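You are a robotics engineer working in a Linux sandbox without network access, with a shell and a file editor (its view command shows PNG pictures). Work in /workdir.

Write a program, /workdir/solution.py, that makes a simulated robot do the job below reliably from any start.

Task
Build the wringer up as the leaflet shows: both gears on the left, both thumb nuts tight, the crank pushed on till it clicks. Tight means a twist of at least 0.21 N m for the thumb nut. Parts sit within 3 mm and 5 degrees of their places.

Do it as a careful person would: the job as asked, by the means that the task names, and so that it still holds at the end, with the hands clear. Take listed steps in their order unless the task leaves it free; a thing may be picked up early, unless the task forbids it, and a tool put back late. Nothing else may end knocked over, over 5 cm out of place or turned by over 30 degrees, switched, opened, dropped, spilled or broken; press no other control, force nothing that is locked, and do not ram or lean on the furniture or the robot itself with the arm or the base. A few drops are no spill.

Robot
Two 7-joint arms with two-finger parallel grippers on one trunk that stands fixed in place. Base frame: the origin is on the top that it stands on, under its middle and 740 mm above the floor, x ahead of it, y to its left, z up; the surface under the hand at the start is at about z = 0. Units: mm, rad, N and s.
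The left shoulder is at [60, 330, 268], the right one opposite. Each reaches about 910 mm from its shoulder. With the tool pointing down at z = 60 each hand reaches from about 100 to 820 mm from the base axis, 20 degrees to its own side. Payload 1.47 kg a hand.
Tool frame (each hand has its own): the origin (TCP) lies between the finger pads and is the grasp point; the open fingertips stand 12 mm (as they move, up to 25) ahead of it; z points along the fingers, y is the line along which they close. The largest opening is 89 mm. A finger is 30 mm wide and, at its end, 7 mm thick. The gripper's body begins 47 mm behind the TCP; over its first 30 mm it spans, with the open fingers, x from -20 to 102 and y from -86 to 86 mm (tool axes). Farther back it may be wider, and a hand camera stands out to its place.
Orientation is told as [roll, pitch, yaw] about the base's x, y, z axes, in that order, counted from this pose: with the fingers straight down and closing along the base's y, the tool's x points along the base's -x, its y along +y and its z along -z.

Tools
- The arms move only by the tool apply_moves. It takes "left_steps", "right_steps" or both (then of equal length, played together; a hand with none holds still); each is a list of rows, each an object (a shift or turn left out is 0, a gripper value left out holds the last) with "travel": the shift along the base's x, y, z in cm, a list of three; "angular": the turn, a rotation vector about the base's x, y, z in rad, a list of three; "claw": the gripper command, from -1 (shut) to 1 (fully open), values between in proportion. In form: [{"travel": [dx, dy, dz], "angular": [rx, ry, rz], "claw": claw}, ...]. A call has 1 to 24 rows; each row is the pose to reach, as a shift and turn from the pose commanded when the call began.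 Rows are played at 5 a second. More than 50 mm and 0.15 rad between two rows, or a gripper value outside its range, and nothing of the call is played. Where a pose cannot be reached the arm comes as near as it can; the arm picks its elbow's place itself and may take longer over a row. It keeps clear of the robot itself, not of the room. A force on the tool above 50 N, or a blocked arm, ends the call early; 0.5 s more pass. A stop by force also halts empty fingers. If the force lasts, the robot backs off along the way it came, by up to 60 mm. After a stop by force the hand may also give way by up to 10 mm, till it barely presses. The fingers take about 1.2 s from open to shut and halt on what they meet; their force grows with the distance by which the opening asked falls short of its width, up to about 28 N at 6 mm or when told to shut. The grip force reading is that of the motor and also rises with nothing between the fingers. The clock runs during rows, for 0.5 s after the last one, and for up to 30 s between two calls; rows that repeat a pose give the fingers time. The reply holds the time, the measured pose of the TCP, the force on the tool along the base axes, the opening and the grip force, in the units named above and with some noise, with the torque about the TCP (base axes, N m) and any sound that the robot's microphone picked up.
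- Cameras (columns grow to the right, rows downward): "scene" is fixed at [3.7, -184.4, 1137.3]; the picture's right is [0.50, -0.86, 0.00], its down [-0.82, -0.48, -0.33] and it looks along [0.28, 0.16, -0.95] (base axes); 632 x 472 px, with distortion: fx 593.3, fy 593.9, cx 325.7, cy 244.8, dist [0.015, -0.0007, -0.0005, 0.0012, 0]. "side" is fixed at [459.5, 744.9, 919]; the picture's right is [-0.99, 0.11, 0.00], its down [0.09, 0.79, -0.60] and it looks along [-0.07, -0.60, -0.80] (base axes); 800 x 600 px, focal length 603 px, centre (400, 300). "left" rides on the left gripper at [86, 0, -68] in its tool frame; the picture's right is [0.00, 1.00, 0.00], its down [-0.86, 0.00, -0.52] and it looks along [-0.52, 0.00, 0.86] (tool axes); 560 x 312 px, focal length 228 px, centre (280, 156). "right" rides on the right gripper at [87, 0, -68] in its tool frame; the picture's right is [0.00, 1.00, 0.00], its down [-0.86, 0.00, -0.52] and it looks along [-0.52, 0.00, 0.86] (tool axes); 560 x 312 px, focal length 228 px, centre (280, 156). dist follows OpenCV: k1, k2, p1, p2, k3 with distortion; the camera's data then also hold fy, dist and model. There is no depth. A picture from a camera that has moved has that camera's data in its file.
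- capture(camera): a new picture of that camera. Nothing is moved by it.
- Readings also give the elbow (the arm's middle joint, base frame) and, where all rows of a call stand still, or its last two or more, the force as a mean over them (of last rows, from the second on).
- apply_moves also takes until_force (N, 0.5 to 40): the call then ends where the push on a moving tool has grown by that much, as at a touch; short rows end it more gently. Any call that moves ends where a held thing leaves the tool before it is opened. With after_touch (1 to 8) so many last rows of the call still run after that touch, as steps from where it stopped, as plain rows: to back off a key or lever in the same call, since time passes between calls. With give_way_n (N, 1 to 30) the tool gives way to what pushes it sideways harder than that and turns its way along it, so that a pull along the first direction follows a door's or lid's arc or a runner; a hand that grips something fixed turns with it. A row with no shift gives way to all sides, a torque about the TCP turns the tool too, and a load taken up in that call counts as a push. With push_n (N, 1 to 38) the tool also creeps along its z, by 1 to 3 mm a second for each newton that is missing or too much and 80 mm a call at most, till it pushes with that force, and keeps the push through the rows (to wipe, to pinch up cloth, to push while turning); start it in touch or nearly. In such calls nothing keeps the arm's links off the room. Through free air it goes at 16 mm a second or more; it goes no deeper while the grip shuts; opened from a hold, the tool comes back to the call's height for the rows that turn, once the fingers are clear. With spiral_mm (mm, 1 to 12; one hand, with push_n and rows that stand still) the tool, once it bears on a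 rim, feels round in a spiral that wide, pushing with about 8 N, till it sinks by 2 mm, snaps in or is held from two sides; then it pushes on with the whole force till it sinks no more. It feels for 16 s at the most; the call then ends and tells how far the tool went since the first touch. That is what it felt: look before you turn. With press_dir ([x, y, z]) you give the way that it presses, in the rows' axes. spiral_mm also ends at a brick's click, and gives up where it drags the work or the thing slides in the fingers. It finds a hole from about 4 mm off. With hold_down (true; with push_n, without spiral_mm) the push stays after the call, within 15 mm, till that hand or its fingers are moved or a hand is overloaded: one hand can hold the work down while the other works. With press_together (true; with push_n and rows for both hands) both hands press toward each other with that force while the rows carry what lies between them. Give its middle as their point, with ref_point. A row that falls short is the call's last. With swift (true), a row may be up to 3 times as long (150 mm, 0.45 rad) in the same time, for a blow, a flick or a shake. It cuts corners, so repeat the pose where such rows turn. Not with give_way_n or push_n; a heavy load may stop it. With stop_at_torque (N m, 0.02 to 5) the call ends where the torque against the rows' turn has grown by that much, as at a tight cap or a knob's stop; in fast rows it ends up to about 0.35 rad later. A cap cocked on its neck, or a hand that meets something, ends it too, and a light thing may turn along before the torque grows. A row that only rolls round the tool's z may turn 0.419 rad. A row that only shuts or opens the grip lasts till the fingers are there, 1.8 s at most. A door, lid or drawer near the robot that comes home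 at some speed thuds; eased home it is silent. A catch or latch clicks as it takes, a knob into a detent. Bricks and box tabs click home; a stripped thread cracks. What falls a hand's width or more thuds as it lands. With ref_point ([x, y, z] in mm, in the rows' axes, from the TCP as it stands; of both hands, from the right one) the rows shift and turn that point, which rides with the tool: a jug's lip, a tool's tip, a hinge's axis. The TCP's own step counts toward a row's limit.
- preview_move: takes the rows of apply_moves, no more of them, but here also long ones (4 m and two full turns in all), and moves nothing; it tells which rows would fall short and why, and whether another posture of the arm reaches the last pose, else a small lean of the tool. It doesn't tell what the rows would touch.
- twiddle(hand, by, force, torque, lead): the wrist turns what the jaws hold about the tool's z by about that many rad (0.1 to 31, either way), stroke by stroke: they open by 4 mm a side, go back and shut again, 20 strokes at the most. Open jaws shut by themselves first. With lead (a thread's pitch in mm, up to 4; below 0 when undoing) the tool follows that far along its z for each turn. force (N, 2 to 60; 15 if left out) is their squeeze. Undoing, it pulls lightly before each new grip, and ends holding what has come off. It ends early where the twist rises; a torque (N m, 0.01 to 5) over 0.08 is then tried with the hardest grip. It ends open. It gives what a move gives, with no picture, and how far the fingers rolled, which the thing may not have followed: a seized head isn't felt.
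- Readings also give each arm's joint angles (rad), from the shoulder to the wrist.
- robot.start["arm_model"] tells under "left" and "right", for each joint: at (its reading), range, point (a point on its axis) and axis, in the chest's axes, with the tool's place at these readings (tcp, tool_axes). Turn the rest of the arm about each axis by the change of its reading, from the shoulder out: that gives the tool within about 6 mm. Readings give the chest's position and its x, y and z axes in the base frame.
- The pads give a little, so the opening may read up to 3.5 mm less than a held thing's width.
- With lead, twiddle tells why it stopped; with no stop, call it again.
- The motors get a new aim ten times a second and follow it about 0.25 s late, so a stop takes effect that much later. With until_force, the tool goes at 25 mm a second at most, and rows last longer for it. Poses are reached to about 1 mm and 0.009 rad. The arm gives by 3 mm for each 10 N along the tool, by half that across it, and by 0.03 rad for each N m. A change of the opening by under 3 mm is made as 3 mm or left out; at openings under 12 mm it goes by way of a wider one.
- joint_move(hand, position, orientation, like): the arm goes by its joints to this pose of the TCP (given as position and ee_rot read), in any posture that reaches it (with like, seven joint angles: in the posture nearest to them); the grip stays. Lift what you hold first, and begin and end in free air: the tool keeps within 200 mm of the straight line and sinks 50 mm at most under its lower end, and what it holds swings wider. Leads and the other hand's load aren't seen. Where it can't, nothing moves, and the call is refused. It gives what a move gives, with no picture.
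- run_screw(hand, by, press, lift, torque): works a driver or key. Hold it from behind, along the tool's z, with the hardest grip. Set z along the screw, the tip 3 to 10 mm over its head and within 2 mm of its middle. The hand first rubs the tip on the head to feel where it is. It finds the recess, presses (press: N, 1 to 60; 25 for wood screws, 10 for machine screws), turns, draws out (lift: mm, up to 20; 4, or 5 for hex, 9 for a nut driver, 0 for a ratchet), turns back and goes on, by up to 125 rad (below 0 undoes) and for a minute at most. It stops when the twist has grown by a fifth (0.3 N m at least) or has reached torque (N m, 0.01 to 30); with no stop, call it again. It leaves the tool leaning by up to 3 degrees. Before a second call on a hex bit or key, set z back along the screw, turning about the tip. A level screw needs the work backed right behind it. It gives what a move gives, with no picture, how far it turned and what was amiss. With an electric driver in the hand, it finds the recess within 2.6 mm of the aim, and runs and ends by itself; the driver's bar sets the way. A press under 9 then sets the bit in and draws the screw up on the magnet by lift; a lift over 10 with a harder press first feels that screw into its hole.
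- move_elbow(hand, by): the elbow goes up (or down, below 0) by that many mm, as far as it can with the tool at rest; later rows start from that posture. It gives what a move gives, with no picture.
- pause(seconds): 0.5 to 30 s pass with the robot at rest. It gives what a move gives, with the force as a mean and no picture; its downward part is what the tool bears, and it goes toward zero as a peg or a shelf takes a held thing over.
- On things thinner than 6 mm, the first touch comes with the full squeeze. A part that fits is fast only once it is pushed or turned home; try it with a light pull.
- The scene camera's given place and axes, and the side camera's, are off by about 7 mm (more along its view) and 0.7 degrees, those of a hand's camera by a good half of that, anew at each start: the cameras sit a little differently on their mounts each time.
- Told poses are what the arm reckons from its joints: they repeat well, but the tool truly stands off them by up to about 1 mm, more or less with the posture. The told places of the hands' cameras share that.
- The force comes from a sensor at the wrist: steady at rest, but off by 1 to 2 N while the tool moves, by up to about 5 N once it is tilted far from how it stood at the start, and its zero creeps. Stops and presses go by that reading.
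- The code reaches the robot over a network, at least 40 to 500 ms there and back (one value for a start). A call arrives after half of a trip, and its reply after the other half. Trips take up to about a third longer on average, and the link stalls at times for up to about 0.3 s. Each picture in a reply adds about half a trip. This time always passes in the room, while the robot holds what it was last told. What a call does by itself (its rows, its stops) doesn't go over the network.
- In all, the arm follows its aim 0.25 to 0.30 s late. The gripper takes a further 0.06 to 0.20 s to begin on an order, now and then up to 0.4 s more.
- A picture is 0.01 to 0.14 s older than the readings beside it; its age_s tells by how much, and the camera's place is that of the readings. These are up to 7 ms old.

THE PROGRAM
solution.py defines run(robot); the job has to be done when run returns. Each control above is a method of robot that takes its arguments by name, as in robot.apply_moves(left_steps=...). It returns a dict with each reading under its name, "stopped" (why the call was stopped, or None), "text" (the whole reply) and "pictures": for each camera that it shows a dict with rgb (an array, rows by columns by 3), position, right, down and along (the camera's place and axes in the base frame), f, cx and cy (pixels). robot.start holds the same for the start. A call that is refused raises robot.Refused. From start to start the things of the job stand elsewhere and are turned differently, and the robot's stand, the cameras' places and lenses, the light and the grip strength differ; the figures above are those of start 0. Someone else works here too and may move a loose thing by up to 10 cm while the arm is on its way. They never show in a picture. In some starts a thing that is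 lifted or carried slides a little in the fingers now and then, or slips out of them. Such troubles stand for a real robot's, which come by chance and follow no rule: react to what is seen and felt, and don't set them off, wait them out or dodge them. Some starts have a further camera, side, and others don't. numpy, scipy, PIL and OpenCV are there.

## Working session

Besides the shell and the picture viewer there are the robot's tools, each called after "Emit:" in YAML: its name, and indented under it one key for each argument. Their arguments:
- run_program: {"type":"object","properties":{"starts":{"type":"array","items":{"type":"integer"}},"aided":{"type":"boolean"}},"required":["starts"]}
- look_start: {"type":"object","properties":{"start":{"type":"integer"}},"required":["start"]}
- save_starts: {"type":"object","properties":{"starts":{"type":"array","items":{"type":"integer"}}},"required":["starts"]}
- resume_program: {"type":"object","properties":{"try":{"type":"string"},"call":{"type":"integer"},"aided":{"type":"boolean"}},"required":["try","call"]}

Start 0 reads:
time: 0.0
left_position: [460.9, 33.1, 395.0]
left_ee_rot: [0.0, 0.0, 0.0]
left_ft_force: [0.0, 0.0, 0.0]
left_moment: [0.0, 0.0, 0.0]
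left_gripper_width: 88.8
left_grasp_force: 0.1
left_joint angles: [0.428, 0.108, 0.23, 1.435, -0.024, 1.602, -2.487]
left_elbow: [130.1, 285.1, 553.9]
right_position: [330.0, -324.8, 352.5]
right_ee_rot: [0.0, 0.0, 0.0]
right_ft_force: [0.0, 0.0, 0.0]
right_moment: [0.0, 0.0, 0.0]
right_gripper_width: 88.8
right_grasp_force: 0.2
right_joint angles: [1.108, -0.972, -0.592, 2.244, -0.489, 1.756, -2.492]
right_elbow: [-10.9, -538.1, 469.0]
chest position: [0.0, 0.1, 268.0]
chest axes: [[1.0, 0.0004, 0.0], [-0.0004, 1.0, 0.0], [0.0, 0.0, 1.0]]
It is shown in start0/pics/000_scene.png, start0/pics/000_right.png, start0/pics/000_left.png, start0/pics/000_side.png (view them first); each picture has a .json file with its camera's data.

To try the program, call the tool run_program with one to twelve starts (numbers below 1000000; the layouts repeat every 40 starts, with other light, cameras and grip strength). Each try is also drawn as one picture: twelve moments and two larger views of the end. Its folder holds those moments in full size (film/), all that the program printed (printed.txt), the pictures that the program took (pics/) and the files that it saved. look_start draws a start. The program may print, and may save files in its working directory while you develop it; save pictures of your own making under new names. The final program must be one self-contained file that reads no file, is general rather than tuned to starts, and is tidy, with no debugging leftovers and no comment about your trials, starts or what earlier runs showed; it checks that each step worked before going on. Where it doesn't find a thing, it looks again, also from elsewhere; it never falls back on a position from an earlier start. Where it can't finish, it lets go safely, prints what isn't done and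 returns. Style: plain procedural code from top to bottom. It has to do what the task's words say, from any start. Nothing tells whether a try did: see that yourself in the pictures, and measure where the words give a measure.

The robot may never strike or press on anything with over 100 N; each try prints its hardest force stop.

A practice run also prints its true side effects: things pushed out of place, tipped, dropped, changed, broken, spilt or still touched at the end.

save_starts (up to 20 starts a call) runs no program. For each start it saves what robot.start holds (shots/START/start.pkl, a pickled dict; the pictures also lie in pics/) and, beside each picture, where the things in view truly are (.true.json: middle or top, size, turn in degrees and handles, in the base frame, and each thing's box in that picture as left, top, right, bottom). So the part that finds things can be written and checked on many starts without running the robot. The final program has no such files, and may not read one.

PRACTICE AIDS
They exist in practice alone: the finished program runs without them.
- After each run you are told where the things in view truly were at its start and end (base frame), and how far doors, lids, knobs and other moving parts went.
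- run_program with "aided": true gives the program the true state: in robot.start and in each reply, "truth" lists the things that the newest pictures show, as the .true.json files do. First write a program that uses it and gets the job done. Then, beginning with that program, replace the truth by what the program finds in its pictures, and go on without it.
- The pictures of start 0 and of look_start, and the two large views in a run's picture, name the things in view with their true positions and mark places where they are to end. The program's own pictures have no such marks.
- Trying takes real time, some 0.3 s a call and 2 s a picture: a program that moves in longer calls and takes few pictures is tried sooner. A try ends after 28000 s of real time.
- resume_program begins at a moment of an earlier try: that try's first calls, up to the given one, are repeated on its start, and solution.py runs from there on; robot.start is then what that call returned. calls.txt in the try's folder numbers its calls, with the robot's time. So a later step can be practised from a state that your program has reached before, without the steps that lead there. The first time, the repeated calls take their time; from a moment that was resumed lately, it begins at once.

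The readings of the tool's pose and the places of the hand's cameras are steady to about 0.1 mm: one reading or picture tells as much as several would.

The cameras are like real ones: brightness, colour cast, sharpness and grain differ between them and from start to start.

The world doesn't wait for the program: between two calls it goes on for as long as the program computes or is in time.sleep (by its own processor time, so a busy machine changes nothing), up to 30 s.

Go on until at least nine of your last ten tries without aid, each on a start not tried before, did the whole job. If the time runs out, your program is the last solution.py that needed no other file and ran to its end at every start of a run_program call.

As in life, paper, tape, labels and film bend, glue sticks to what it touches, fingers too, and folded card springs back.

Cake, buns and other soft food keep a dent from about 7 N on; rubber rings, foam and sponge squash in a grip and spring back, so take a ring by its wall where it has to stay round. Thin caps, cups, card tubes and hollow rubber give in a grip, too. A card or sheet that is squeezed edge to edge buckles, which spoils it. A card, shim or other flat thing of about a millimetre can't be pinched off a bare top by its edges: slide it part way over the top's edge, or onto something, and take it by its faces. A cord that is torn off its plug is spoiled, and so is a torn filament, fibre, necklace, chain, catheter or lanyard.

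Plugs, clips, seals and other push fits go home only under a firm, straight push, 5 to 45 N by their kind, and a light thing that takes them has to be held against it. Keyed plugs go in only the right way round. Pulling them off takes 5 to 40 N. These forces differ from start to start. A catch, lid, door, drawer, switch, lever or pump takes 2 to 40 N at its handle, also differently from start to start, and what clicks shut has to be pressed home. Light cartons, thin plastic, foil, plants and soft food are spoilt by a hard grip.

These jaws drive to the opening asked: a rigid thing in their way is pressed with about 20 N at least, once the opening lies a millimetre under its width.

```bash
cd /workdir; ls -laR . | head -100; nproc; free -g; python3 -V; pip list 2>/dev/null
```

```text
.:
total 16
drwxr-xr-x  4 agent agent 4096 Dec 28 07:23 .
drwxr-xr-x 22 root  root  4096 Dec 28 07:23 ..
drwxr-xr-x  2 agent agent 4096 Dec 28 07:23 pics
drwxr-xr-x  3 agent agent 4096 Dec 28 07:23 start0

./pics:
total 8
drwxr-xr-x 2 agent agent 4096 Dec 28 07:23 .
drwxr-xr-x 4 agent agent 4096 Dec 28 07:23 ..

./start0:
total 12
drwxr-xr-x 3 agent agent 4096 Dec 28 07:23 .
drwxr-xr-x 4 agent agent 4096 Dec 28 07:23 ..
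drwxr-xr-x 2 agent agent 4096 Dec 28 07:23 pics

./start0/pics:
total 1560
drwxr-xr-x 2 agent agent   4096 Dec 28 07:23 .
drwxr-xr-x 3 agent agent   4096 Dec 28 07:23 ..
-rw-r--r-- 1 agent agent    189 Jan  1  1970 000_left.json
-rw-r--r-- 1 agent agent 273049 Jan  1  1970 000_left.png
-rw-r--r-- 1 agent agent    191 Jan  1  1970 000_right.json
-rw-r--r-- 1 agent agent 249378 Jan  1  1970 000_right.png
-rw-r--r-- 1 agent agent    272 Jan  1  1970 000_scene.json
-rw-r--r-- 1 agent agent 405738 Jan  1  1970 000_scene.png
-rw-r--r-- 1 agent agent    195 Jan  1  1970 000_side.json
-rw-r--r-- 1 agent agent 636892 Jan  1  1970 000_side.png
2
               total        used        free      shared  buff/cache   available
Mem:               3           0           3           0           0           3
Swap:              0           0           0
Python 3.13.15
```

View /workdir/start0/pics/000_scene.png

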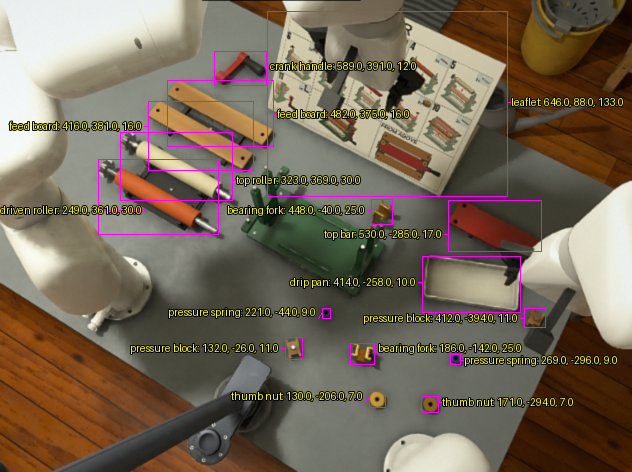

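View /workdir/start0/pics/000_side.png

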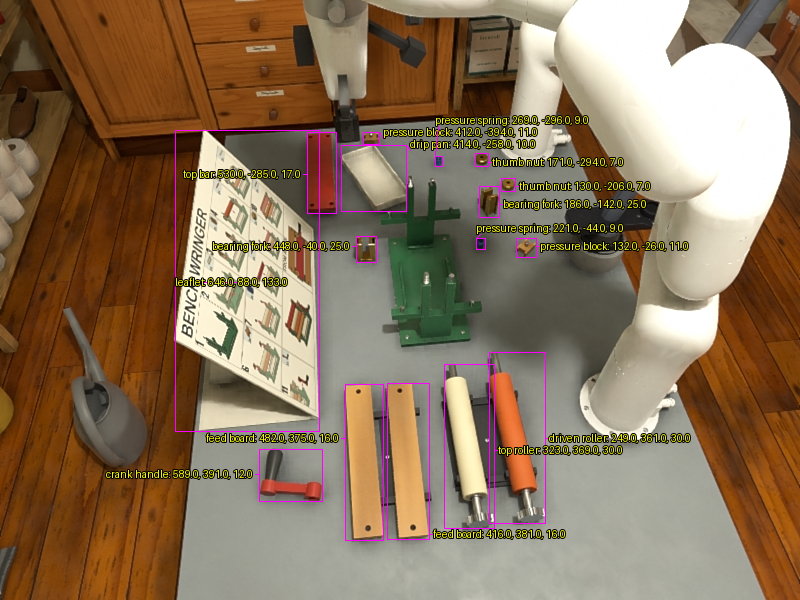

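View /workdir/start0/pics/000_left.png

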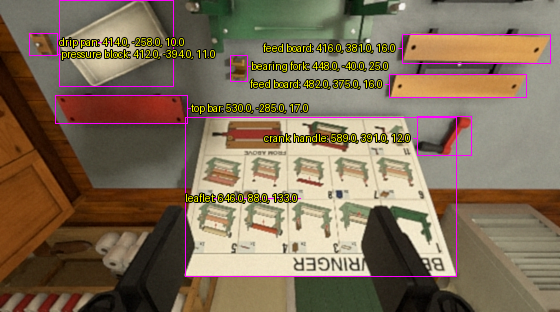

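View /workdir/start0/pics/000_right.png

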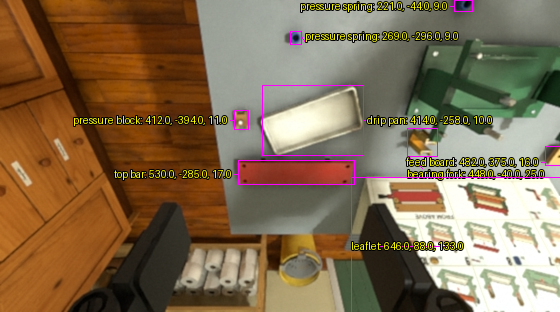

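Emit:
save_starts:
  starts: [0,1,2,3,4,5,6,7,8,9,10,11,12,13,14,15,16,17,18,19]

```text
shots/0: start.pkl, pics/000_scene.true.json, pics/000_right.true.json, pics/000_left.true.json, pics/000_side.true.json
shots/1: start.pkl, pics/000_scene.true.json, pics/000_right.true.json, pics/000_left.true.json, pics/000_side.true.json
shots/2: start.pkl, pics/000_scene.true.json, pics/000_right.true.json, pics/000_left.true.json, pics/000_side.true.json
shots/3: start.pkl, pics/000_scene.true.json, pics/000_right.true.json, pics/000_left.true.json, pics/000_side.true.json
shots/4: start.pkl, pics/000_scene.true.json, pics/000_right.true.json, pics/000_left.true.json, pics/000_side.true.json
shots/5: start.pkl, pics/000_scene.true.json, pics/000_right.true.json, pics/000_left.true.json, pics/000_side.true.json
shots/6: start.pkl, pics/000_scene.true.json, pics/000_right.true.json, pics/000_left.true.json, pics/000_side.true.json
shots/7: start.pkl, pics/000_scene.true.json, pics/000_right.true.json, pics/000_left.true.json, pics/000_side.true.json
shots/8: start.pkl, pics/000_scene.true.json, pics/000_right.true.json, pics/000_left.true.json, pics/000_side.true.json
shots/9: start.pkl, pics/000_scene.true.json, pics/000_right.true.json, pics/000_left.true.json, pics/000_side.true.json
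shots/10: start.pkl, pics/000_scene.true.json, pics/000_right.true.json, pics/000_left.true.json, pics/000_side.true.json
shots/11: start.pkl, pics/000_scene.true.json, pics/000_right.true.json, pics/000_left.true.json, pics/000_side.true.json
shots/12: start.pkl, pics/000_scene.true.json, pics/000_right.true.json, pics/000_left.true.json, pics/000_side.true.json
shots/13: start.pkl, pics/000_scene.true.json, pics/000_right.true.json, pics/000_left.true.json, pics/000_side.true.json
shots/14: start.pkl, pics/000_scene.true.json, pics/000_right.true.json, pics/000_left.true.json, pics/000_side.true.json
shots/15: start.pkl, pics/000_scene.true.json, pics/000_right.true.json, pics/000_left.true.json, pics/000_side.true.json
shots/16: start.pkl, pics/000_scene.true.json, pics/000_right.true.json, pics/000_left.true.json, pics/000_side.true.json
shots/17: start.pkl, pics/000_scene.true.json, pics/000_right.true.json, pics/000_left.true.json, pics/000_side.true.json
shots/18: start.pkl, pics/000_scene.true.json, pics/000_right.true.json, pics/000_left.true.json, pics/000_side.true.json
shots/19: start.pkl, pics/000_scene.true.json, pics/000_right.true.json, pics/000_left.true.json, pics/000_side.true.json
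```

```bash
cd /workdir; cat start0/pics/*.json; python3 -c "
import numpy, scipy, cv2, PIL; print(numpy.__version__, scipy.__version__, cv2.__version__, PIL.__version__)
try:
    import matplotlib; print('mpl')
except Exception as e: print(e)
"; which gcc g++ cc
```

```text
{"position": [374.4, 34.2, 462.4], "right": [0.0003, 1.0, 0.0013], "down": [0.8563, -0.0009, 0.5164], "along": [0.5164, 0.001, -0.8563], "f": 227.7, "cx": 280.0, "cy": 156.0, "age_s": 0.08}{"position": [244.2, -325.1, 420.3], "right": [-0.0008, 1.0, 0.0006], "down": [0.856, 0.0004, 0.5171], "along": [0.5171, 0.0009, -0.856], "f": 227.7, "cx": 280.0, "cy": 156.0, "age_s": 0.083}{"position": [3.7, -184.4, 1137.3], "right": [0.5047, -0.8633, 0.0], "down": [-0.816, -0.4771, -0.3263], "along": [0.2817, 0.1647, -0.9453], "f": 593.3, "cx": 325.7, "cy": 244.8, "fy": 593.9, "dist": [0.015, -0.0007, -0.0005, 0.0012, 0], "model": "radial", "age_s": 0.087}{"position": [459.5, 744.9, 919.0], "right": [-0.9939, 0.1102, 0.0], "down": [0.0879, 0.7927, -0.6033], "along": [-0.0665, -0.5996, -0.7975], "f": 603.1, "cx": 400.0, "cy": 300.0, "age_s": 0.097}2.3.5 1.16.1 4.12.0 12.3.0
No module named 'matplotlib'which: no gcc in (/usr/local/sbin:/usr/local/bin:/usr/sbin:/usr/bin:/sbin:/bin)
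which: no g++ in (/usr/local/sbin:/usr/local/bin:/usr/sbin:/usr/bin:/sbin:/bin)
which: no cc in (/usr/local/sbin:/usr/local/bin:/usr/sbin:/usr/bin:/sbin:/bin)
```

Emit:
save_starts:
  starts: [20,21,22,23,24,25,26,27,28,29,30,31,32,33,34,35,36,37,38,39]

```text
shots/20: start.pkl, pics/000_scene.true.json, pics/000_right.true.json, pics/000_left.true.json, pics/000_side.true.json
shots/21: start.pkl, pics/000_scene.true.json, pics/000_right.true.json, pics/000_left.true.json, pics/000_side.true.json
shots/22: start.pkl, pics/000_scene.true.json, pics/000_right.true.json, pics/000_left.true.json, pics/000_side.true.json
shots/23: start.pkl, pics/000_scene.true.json, pics/000_right.true.json, pics/000_left.true.json, pics/000_side.true.json
shots/24: start.pkl, pics/000_scene.true.json, pics/000_right.true.json, pics/000_left.true.json, pics/000_side.true.json
shots/25: start.pkl, pics/000_scene.true.json, pics/000_right.true.json, pics/000_left.true.json, pics/000_side.true.json
shots/26: start.pkl, pics/000_scene.true.json, pics/000_right.true.json, pics/000_left.true.json, pics/000_side.true.json
shots/27: start.pkl, pics/000_scene.true.json, pics/000_right.true.json, pics/000_left.true.json, pics/000_side.true.json
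shots/28: start.pkl, pics/000_scene.true.json, pics/000_right.true.json, pics/000_left.true.json, pics/000_side.true.json
shots/29: start.pkl, pics/000_scene.true.json, pics/000_right.true.json, pics/000_left.true.json, pics/000_side.true.json
shots/30: start.pkl, pics/000_scene.true.json, pics/000_right.true.json, pics/000_left.true.json, pics/000_side.true.json
shots/31: start.pkl, pics/000_scene.true.json, pics/000_right.true.json, pics/000_left.true.json, pics/000_side.true.json
shots/32: start.pkl, pics/000_scene.true.json, pics/000_right.true.json, pics/000_left.true.json, pics/000_side.true.json
shots/33: start.pkl, pics/000_scene.true.json, pics/000_right.true.json, pics/000_left.true.json, pics/000_side.true.json
shots/34: start.pkl, pics/000_scene.true.json, pics/000_right.true.json, pics/000_left.true.json, pics/000_side.true.json
shots/35: start.pkl, pics/000_scene.true.json, pics/000_right.true.json, pics/000_left.true.json, pics/000_side.true.json
shots/36: start.pkl, pics/000_scene.true.json, pics/000_right.true.json, pics/000_left.true.json, pics/000_side.true.json
shots/37: start.pkl, pics/000_scene.true.json, pics/000_right.true.json, pics/000_left.true.json, pics/000_side.true.json
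shots/38: start.pkl, pics/000_scene.true.json, pics/000_right.true.json, pics/000_left.true.json, pics/000_side.true.json
shots/39: start.pkl, pics/000_scene.true.json, pics/000_right.true.json, pics/000_left.true.json, pics/000_side.true.json
```

```bash
cd /workdir; ls shots/0/pics; cat shots/0/pics/000_scene.true.json; echo; python3 -c "
import pickle
s=pickle.load(open('shots/0/start.pkl','rb'))
for k,v in s.items():
    if k=='pictures':
        for c,p in v.items(): print(c,{a:(b if a!='rgb' else b.shape) for a,b in p.items()})
    else: print(k, repr(v))
"
```

```text
000_left.json
000_left.png
000_left.true.json
000_right.json
000_right.png
000_right.true.json
000_scene.json
000_scene.png
000_scene.true.json
000_side.json
000_side.png
000_side.true.json
{"time_s": 0.0, "things": [{"name": "drip pan", "centre": [414.0, -258.0, 10.0], "size": [180.0, 84.0, 20.0], "yaw": -69.0, "tilt": 0, "foot_top_z": [0.0, 20.0], "box": [422, 256, 520, 312]}, {"name": "bearing fork", "centre": [448.0, -40.0, 25.0], "size": [23.0, 36.0, 50.0], "yaw": 86.0, "tilt": 0, "foot_top_z": [0.0, 50.0], "box": [371, 199, 392, 224]}, {"name": "bearing fork", "centre": [186.0, -142.0, 25.0], "size": [23.0, 36.0, 50.0], "yaw": -163.0, "tilt": 0, "foot_top_z": [0.0, 50.0], "box": [350, 343, 374, 364]}, {"name": "driven roller", "centre": [249.0, 361.0, 30.0], "size": [36.0, 36.0, 277.0], "yaw": -180.0, "tilt": 90, "foot_top_z": [11.0, 49.0], "box": [98, 159, 218, 234]}, {"name": "top roller", "centre": [323.0, 369.0, 30.0], "size": [36.0, 36.0, 260.0], "yaw": -180.0, "tilt": 90, "foot_top_z": [11.0, 49.0], "box": [120, 132, 232, 200]}, {"name": "pressure block", "centre": [132.0, -26.0, 11.0], "size": [23.0, 36.0, 22.0], "yaw": -48.0, "tilt": 0, "foot_top_z": [0.0, 22.0], "box": [285, 337, 302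, 359]}, {"name": "pressure block", "centre": [412.0, -394.0, 11.0], "size": [23.0, 36.0, 22.0], "yaw": 91.0, "tilt": 0, "foot_top_z": [0.0, 22.0], "box": [524, 308, 545, 327]}, {"name": "pressure spring", "centre": [221.0, -44.0, 9.0], "size": [17.0, 17.0, 18.0], "yaw": 98.0, "tilt": 0, "foot_top_z": [0.0, 18.0], "box": [322, 308, 330, 318]}, {"name": "pressure spring", "centre": [269.0, -296.0, 9.0], "size": [17.0, 17.0, 18.0], "yaw": 94.0, "tilt": 0, "foot_top_z": [0.0, 18.0], "box": [450, 354, 460, 364]}, {"name": "top bar", "centre": [530.0, -285.0, 17.0], "size": [244.0, 56.0, 10.0], "yaw": -90.0, "tilt": 0, "foot_top_z": [12.0, 22.0], "box": [448, 200, 541, 251]}, {"name": "feed board", "centre": [416.0, 381.0, 16.0], "size": [244.0, 42.0, 8.0], "yaw": -91.0, "tilt": 0, "foot_top_z": [12.0, 20.0], "box": [148, 101, 253, 170]}, {"name": "feed board", "centre": [482.0, 375.0, 16.0], "size": [244.0, 42.0, 8.0], "yaw": -90.0, "tilt": 0, "foot_top_z": [12.0, 20.0], "box": [167, 80, 273, 146]}, {"name": "thumb nut", "centre": [130.0, -206.0, 7.0], "size": [28.0, 27.0, 13.0], "yaw": -62.0, "tilt": 0, "foot_top_z": [0.0, 13.0], "box": [369, 391, 385, 407]}, {"name": "thumb nut", "centre": [171.0, -294.0, 7.0], "size": [28.0, 27.0, 13.0], "yaw": 136.0, "tilt": 0, "foot_top_z": [0.0, 13.0], "box": [421, 396, 438, 412]}, {"name": "crank handle", "centre": [589.0, 391.0, 12.0], "size": [92.0, 24.0, 70.0], "yaw": -10.0, "tilt": 90, "foot_top_z": [0.0, 24.0], "box": [214, 51, 266, 85]}, {"name": "leaflet", "centre": [646.0, 88.0, 133.0], "size": [420.0, 193.0, 265.0], "yaw": -90.0, "tilt": 0, "foot_top_z": [0.0, 265.0], "box": [267, 11, 507, 196]}]}
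stopped None
text 'time: 0.0\nleft_position: [460.9, 33.1, 395.0]\nleft_ee_rot: [0.0, 0.0, 0.0]\nleft_ft_force: [0.0, 0.0, 0.0]\nleft_moment: [0.0, 0.0, 0.0]\nleft_gripper_width: 88.8\nleft_grasp_force: 0.1\nleft_joint angles: [0.428, 0.108, 0.23, 1.435, -0.024, 1.602, -2.487]\nleft_elbow: [130.1, 285.1, 553.9]\nright_position: [330.0, -324.8, 352.5]\nright_ee_rot: [0.0, 0.0, 0.0]\nright_ft_force: [0.0, 0.0, 0.0]\nright_moment: [0.0, 0.0, 0.0]\nright_gripper_width: 88.8\nright_grasp_force: 0.2\nright_joint angles: [1.108, -0.972, -0.592, 2.244, -0.489, 1.756, -2.492]\nright_elbow: [-10.9, -538.1, 469.0]\nchest position: [0.0, 0.1, 268.0]\nchest axes: [[1.0, 0.0004, 0.0], [-0.0004, 1.0, 0.0], [0.0, 0.0, 1.0]]'
time 0.0
left_position [460.9, 33.1, 395.0]
left_ee_rot [0.0, 0.0, 0.0]
left_ft_force [0.0, 0.0, 0.0]
left_moment [0.0, 0.0, 0.0]
left_gripper_width 88.8
left_grasp_force 0.1
left_joint angles [0.428, 0.108, 0.23, 1.435, -0.024, 1.602, -2.487]
left_elbow [130.1, 285.1, 553.9]
right_position [330.0, -324.8, 352.5]
right_ee_rot [0.0, 0.0, 0.0]
right_ft_force [0.0, 0.0, 0.0]
right_moment [0.0, 0.0, 0.0]
right_gripper_width 88.8
right_grasp_force 0.2
right_joint angles [1.108, -0.972, -0.592, 2.244, -0.489, 1.756, -2.492]
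right_elbow [-10.9, -538.1, 469.0]
chest position [0.0, 0.1, 268.0]
chest axes [[1.0, 0.0004, 0.0], [-0.0004, 1.0, 0.0], [0.0, 0.0, 1.0]]
scene {'position': array([   3.7, -184.4, 1137.3]), 'right': array([ 0.5047, -0.8633,  0.    ]), 'down': array([-0.816 , -0.4771, -0.3263]), 'along': array([ 0.2817,  0.1647, -0.9453]), 'f': 593.3, 'cx': 325.7, 'cy': 244.8, 'fy': 593.9, 'dist': array([ 0.015 , -0.0007, -0.0005,  0.0012,  0.    ]), 'model': 'radial', 'age_s': 0.087, 'rgb': (472, 632, 3)}
right {'position': array([ 244.2, -325.1,  420.3]), 'right': array([-8.e-04,  1.e+00,  6.e-04]), 'down': array([8.560e-01, 4.000e-04, 5.171e-01]), 'along': array([ 0.5171,  0.0009, -0.856 ]), 'f': 227.7, 'cx': 280.0, 'cy': 156.0, 'age_s': 0.083, 'rgb': (312, 560, 3)}
left {'position': array([374.4,  34.2, 462.4]), 'right': array([3.0e-04, 1.0e+00, 1.3e-03]), 'down': array([ 0.8563, -0.0009,  0.5164]), 'along': array([ 0.5164,  0.001 , -0.8563]), 'f': 227.7, 'cx': 280.0, 'cy': 156.0, 'age_s': 0.08, 'rgb': (312, 560, 3)}
side {'position': array([459.5, 744.9, 919. ]), 'right': array([-0.9939,  0.1102,  0.    ]), 'down': array([ 0.0879,  0.7927, -0.6033]), 'along': array([-0.0665, -0.5996, -0.7975]), 'f': 603.1, 'cx': 400.0, 'cy': 300.0, 'age_s': 0.097, 'rgb': (600, 800, 3)}
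arm_model {'left': {'at': [0.42726, 0.10838, 0.23056, 1.43414, -0.02513, 1.60239, -2.48692], 'range': [[-3.05433, 3.05433], [-2.02458, 2.05949], [-3.05433, 3.05433], [-0.05236, 3.15905], [-3.05433, 3.05433], [-1.65806, 3.10669], [-3.05433, 3.05433]], 'point': [[60.0, 330.0, 0.0], [60.0, 330.0, 0.0], [88.9, 316.9, 291.3], [130.1, 284.9, 285.8], [400.7, 79.1, 373.9], [400.7, 79.1, 373.9], [460.9, 32.9, 276.8]], 'axis': [[0.0, 0.0, -1.0], [0.4144, 0.9101, 0.0], [-0.0985, 0.0448, -0.9941], [0.6102, 0.7919, -0.0247], [-0.7922, 0.6094, -0.0311], [0.6097, 0.7926, 0.0004], [0.0002, -0.0006, 1.0]], 'slides': [False, False, False, False, False, False, False], 'tcp': [460.9, 33.0, 127.0], 'tool_axes': [[-1.0, 0.001, 0.0002], [0.001, 1.0, 0.0006], [-0.0002, 0.0006, -1.0]]}, 'right': {'at': [1.10881, -0.97267, -0.59167, 2.24449, -0.48817, 1.75615, -2.49198], 'range': [[-3.05433, 3.05433], [-2.02458, 2.05949], [-3.05433, 3.05433], [-0.05236, 3.15905], [-3.05433, 3.05433], [-1.65806, 3.10669], [-3.05433, 3.05433]], 'point': [[60.0, -330.0, 0.0], [60.0, -330.0, 0.0], [-47.9, -546.7, 165.0], [-10.8, -537.8, 201.0], [269.2, -370.9, 331.6], [269.2, -370.9, 331.6], [329.8, -324.9, 234.6]], 'axis': [[0.0, 0.0, 1.0], [-0.8952, 0.4457, 0.0], [-0.3683, -0.7397, 0.5632], [-0.6031, 0.6511, 0.4609], [0.7828, 0.5943, 0.1847], [-0.6047, 0.7965, -0.0001], [0.0005, 0.0002, -1.0]], 'slides': [False, False, False, False, False, False, False], 'tcp': [329.9, -324.9, 84.8], 'tool_axes': [[-1.0, 0.0003, -0.0005], [0.0003, 1.0, 0.0002], [0.0005, 0.0002, -1.0]]}}
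```

```bash
cd /workdir; mkdir -p v; python3 -c "
import cv2,glob
im=cv2.imread('shots/0/pics/000_side.png'); cv2.imwrite('v/a.png',cv2.resize(im[100:560,160:600],None,fx=3,fy=3,interpolation=cv2.INTER_CUBIC))
im=cv2.imread('shots/0/pics/000_scene.png'); cv2.imwrite('v/b.png',cv2.resize(im,None,fx=2.4,fy=2.4,interpolation=cv2.INTER_CUBIC))
import numpy as np
for k in range(0,40,12):
    ims=[cv2.imread(f'shots/{i}/pics/000_scene.png') for i in range(k,min(k+12,40))]
    print([i.shape for i in ims])
    ims=[cv2.resize(i,(632,472)) for i in ims]
    while len(ims)<12: ims.append(np.zeros_like(ims[0]))
    cv2.imwrite(f'v/m{k}.png',np.vstack([np.hstack(ims[r*3:r*3+3]) for r in range(4)]))
"
```

```text
[(472, 632, 3), (472, 632, 3), (472, 632, 3), (472, 632, 3), (472, 632, 3), (472, 632, 3), (472, 632, 3), (472, 632, 3), (472, 632, 3), (472, 632, 3), (472, 632, 3), (472, 632, 3)]
[(472, 632, 3), (472, 632, 3), (472, 632, 3), (472, 632, 3), (472, 632, 3), (472, 632, 3), (472, 632, 3), (472, 632, 3), (472, 632, 3), (472, 632, 3), (472, 632, 3), (472, 632, 3)]
[(472, 632, 3), (472, 632, 3), (472, 632, 3), (472, 632, 3), (472, 632, 3), (472, 632, 3), (472, 632, 3), (472, 632, 3), (472, 632, 3), (472, 632, 3), (472, 632, 3), (472, 632, 3)]
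[(472, 632, 3), (472, 632, 3), (472, 632, 3), (472, 632, 3)]
```

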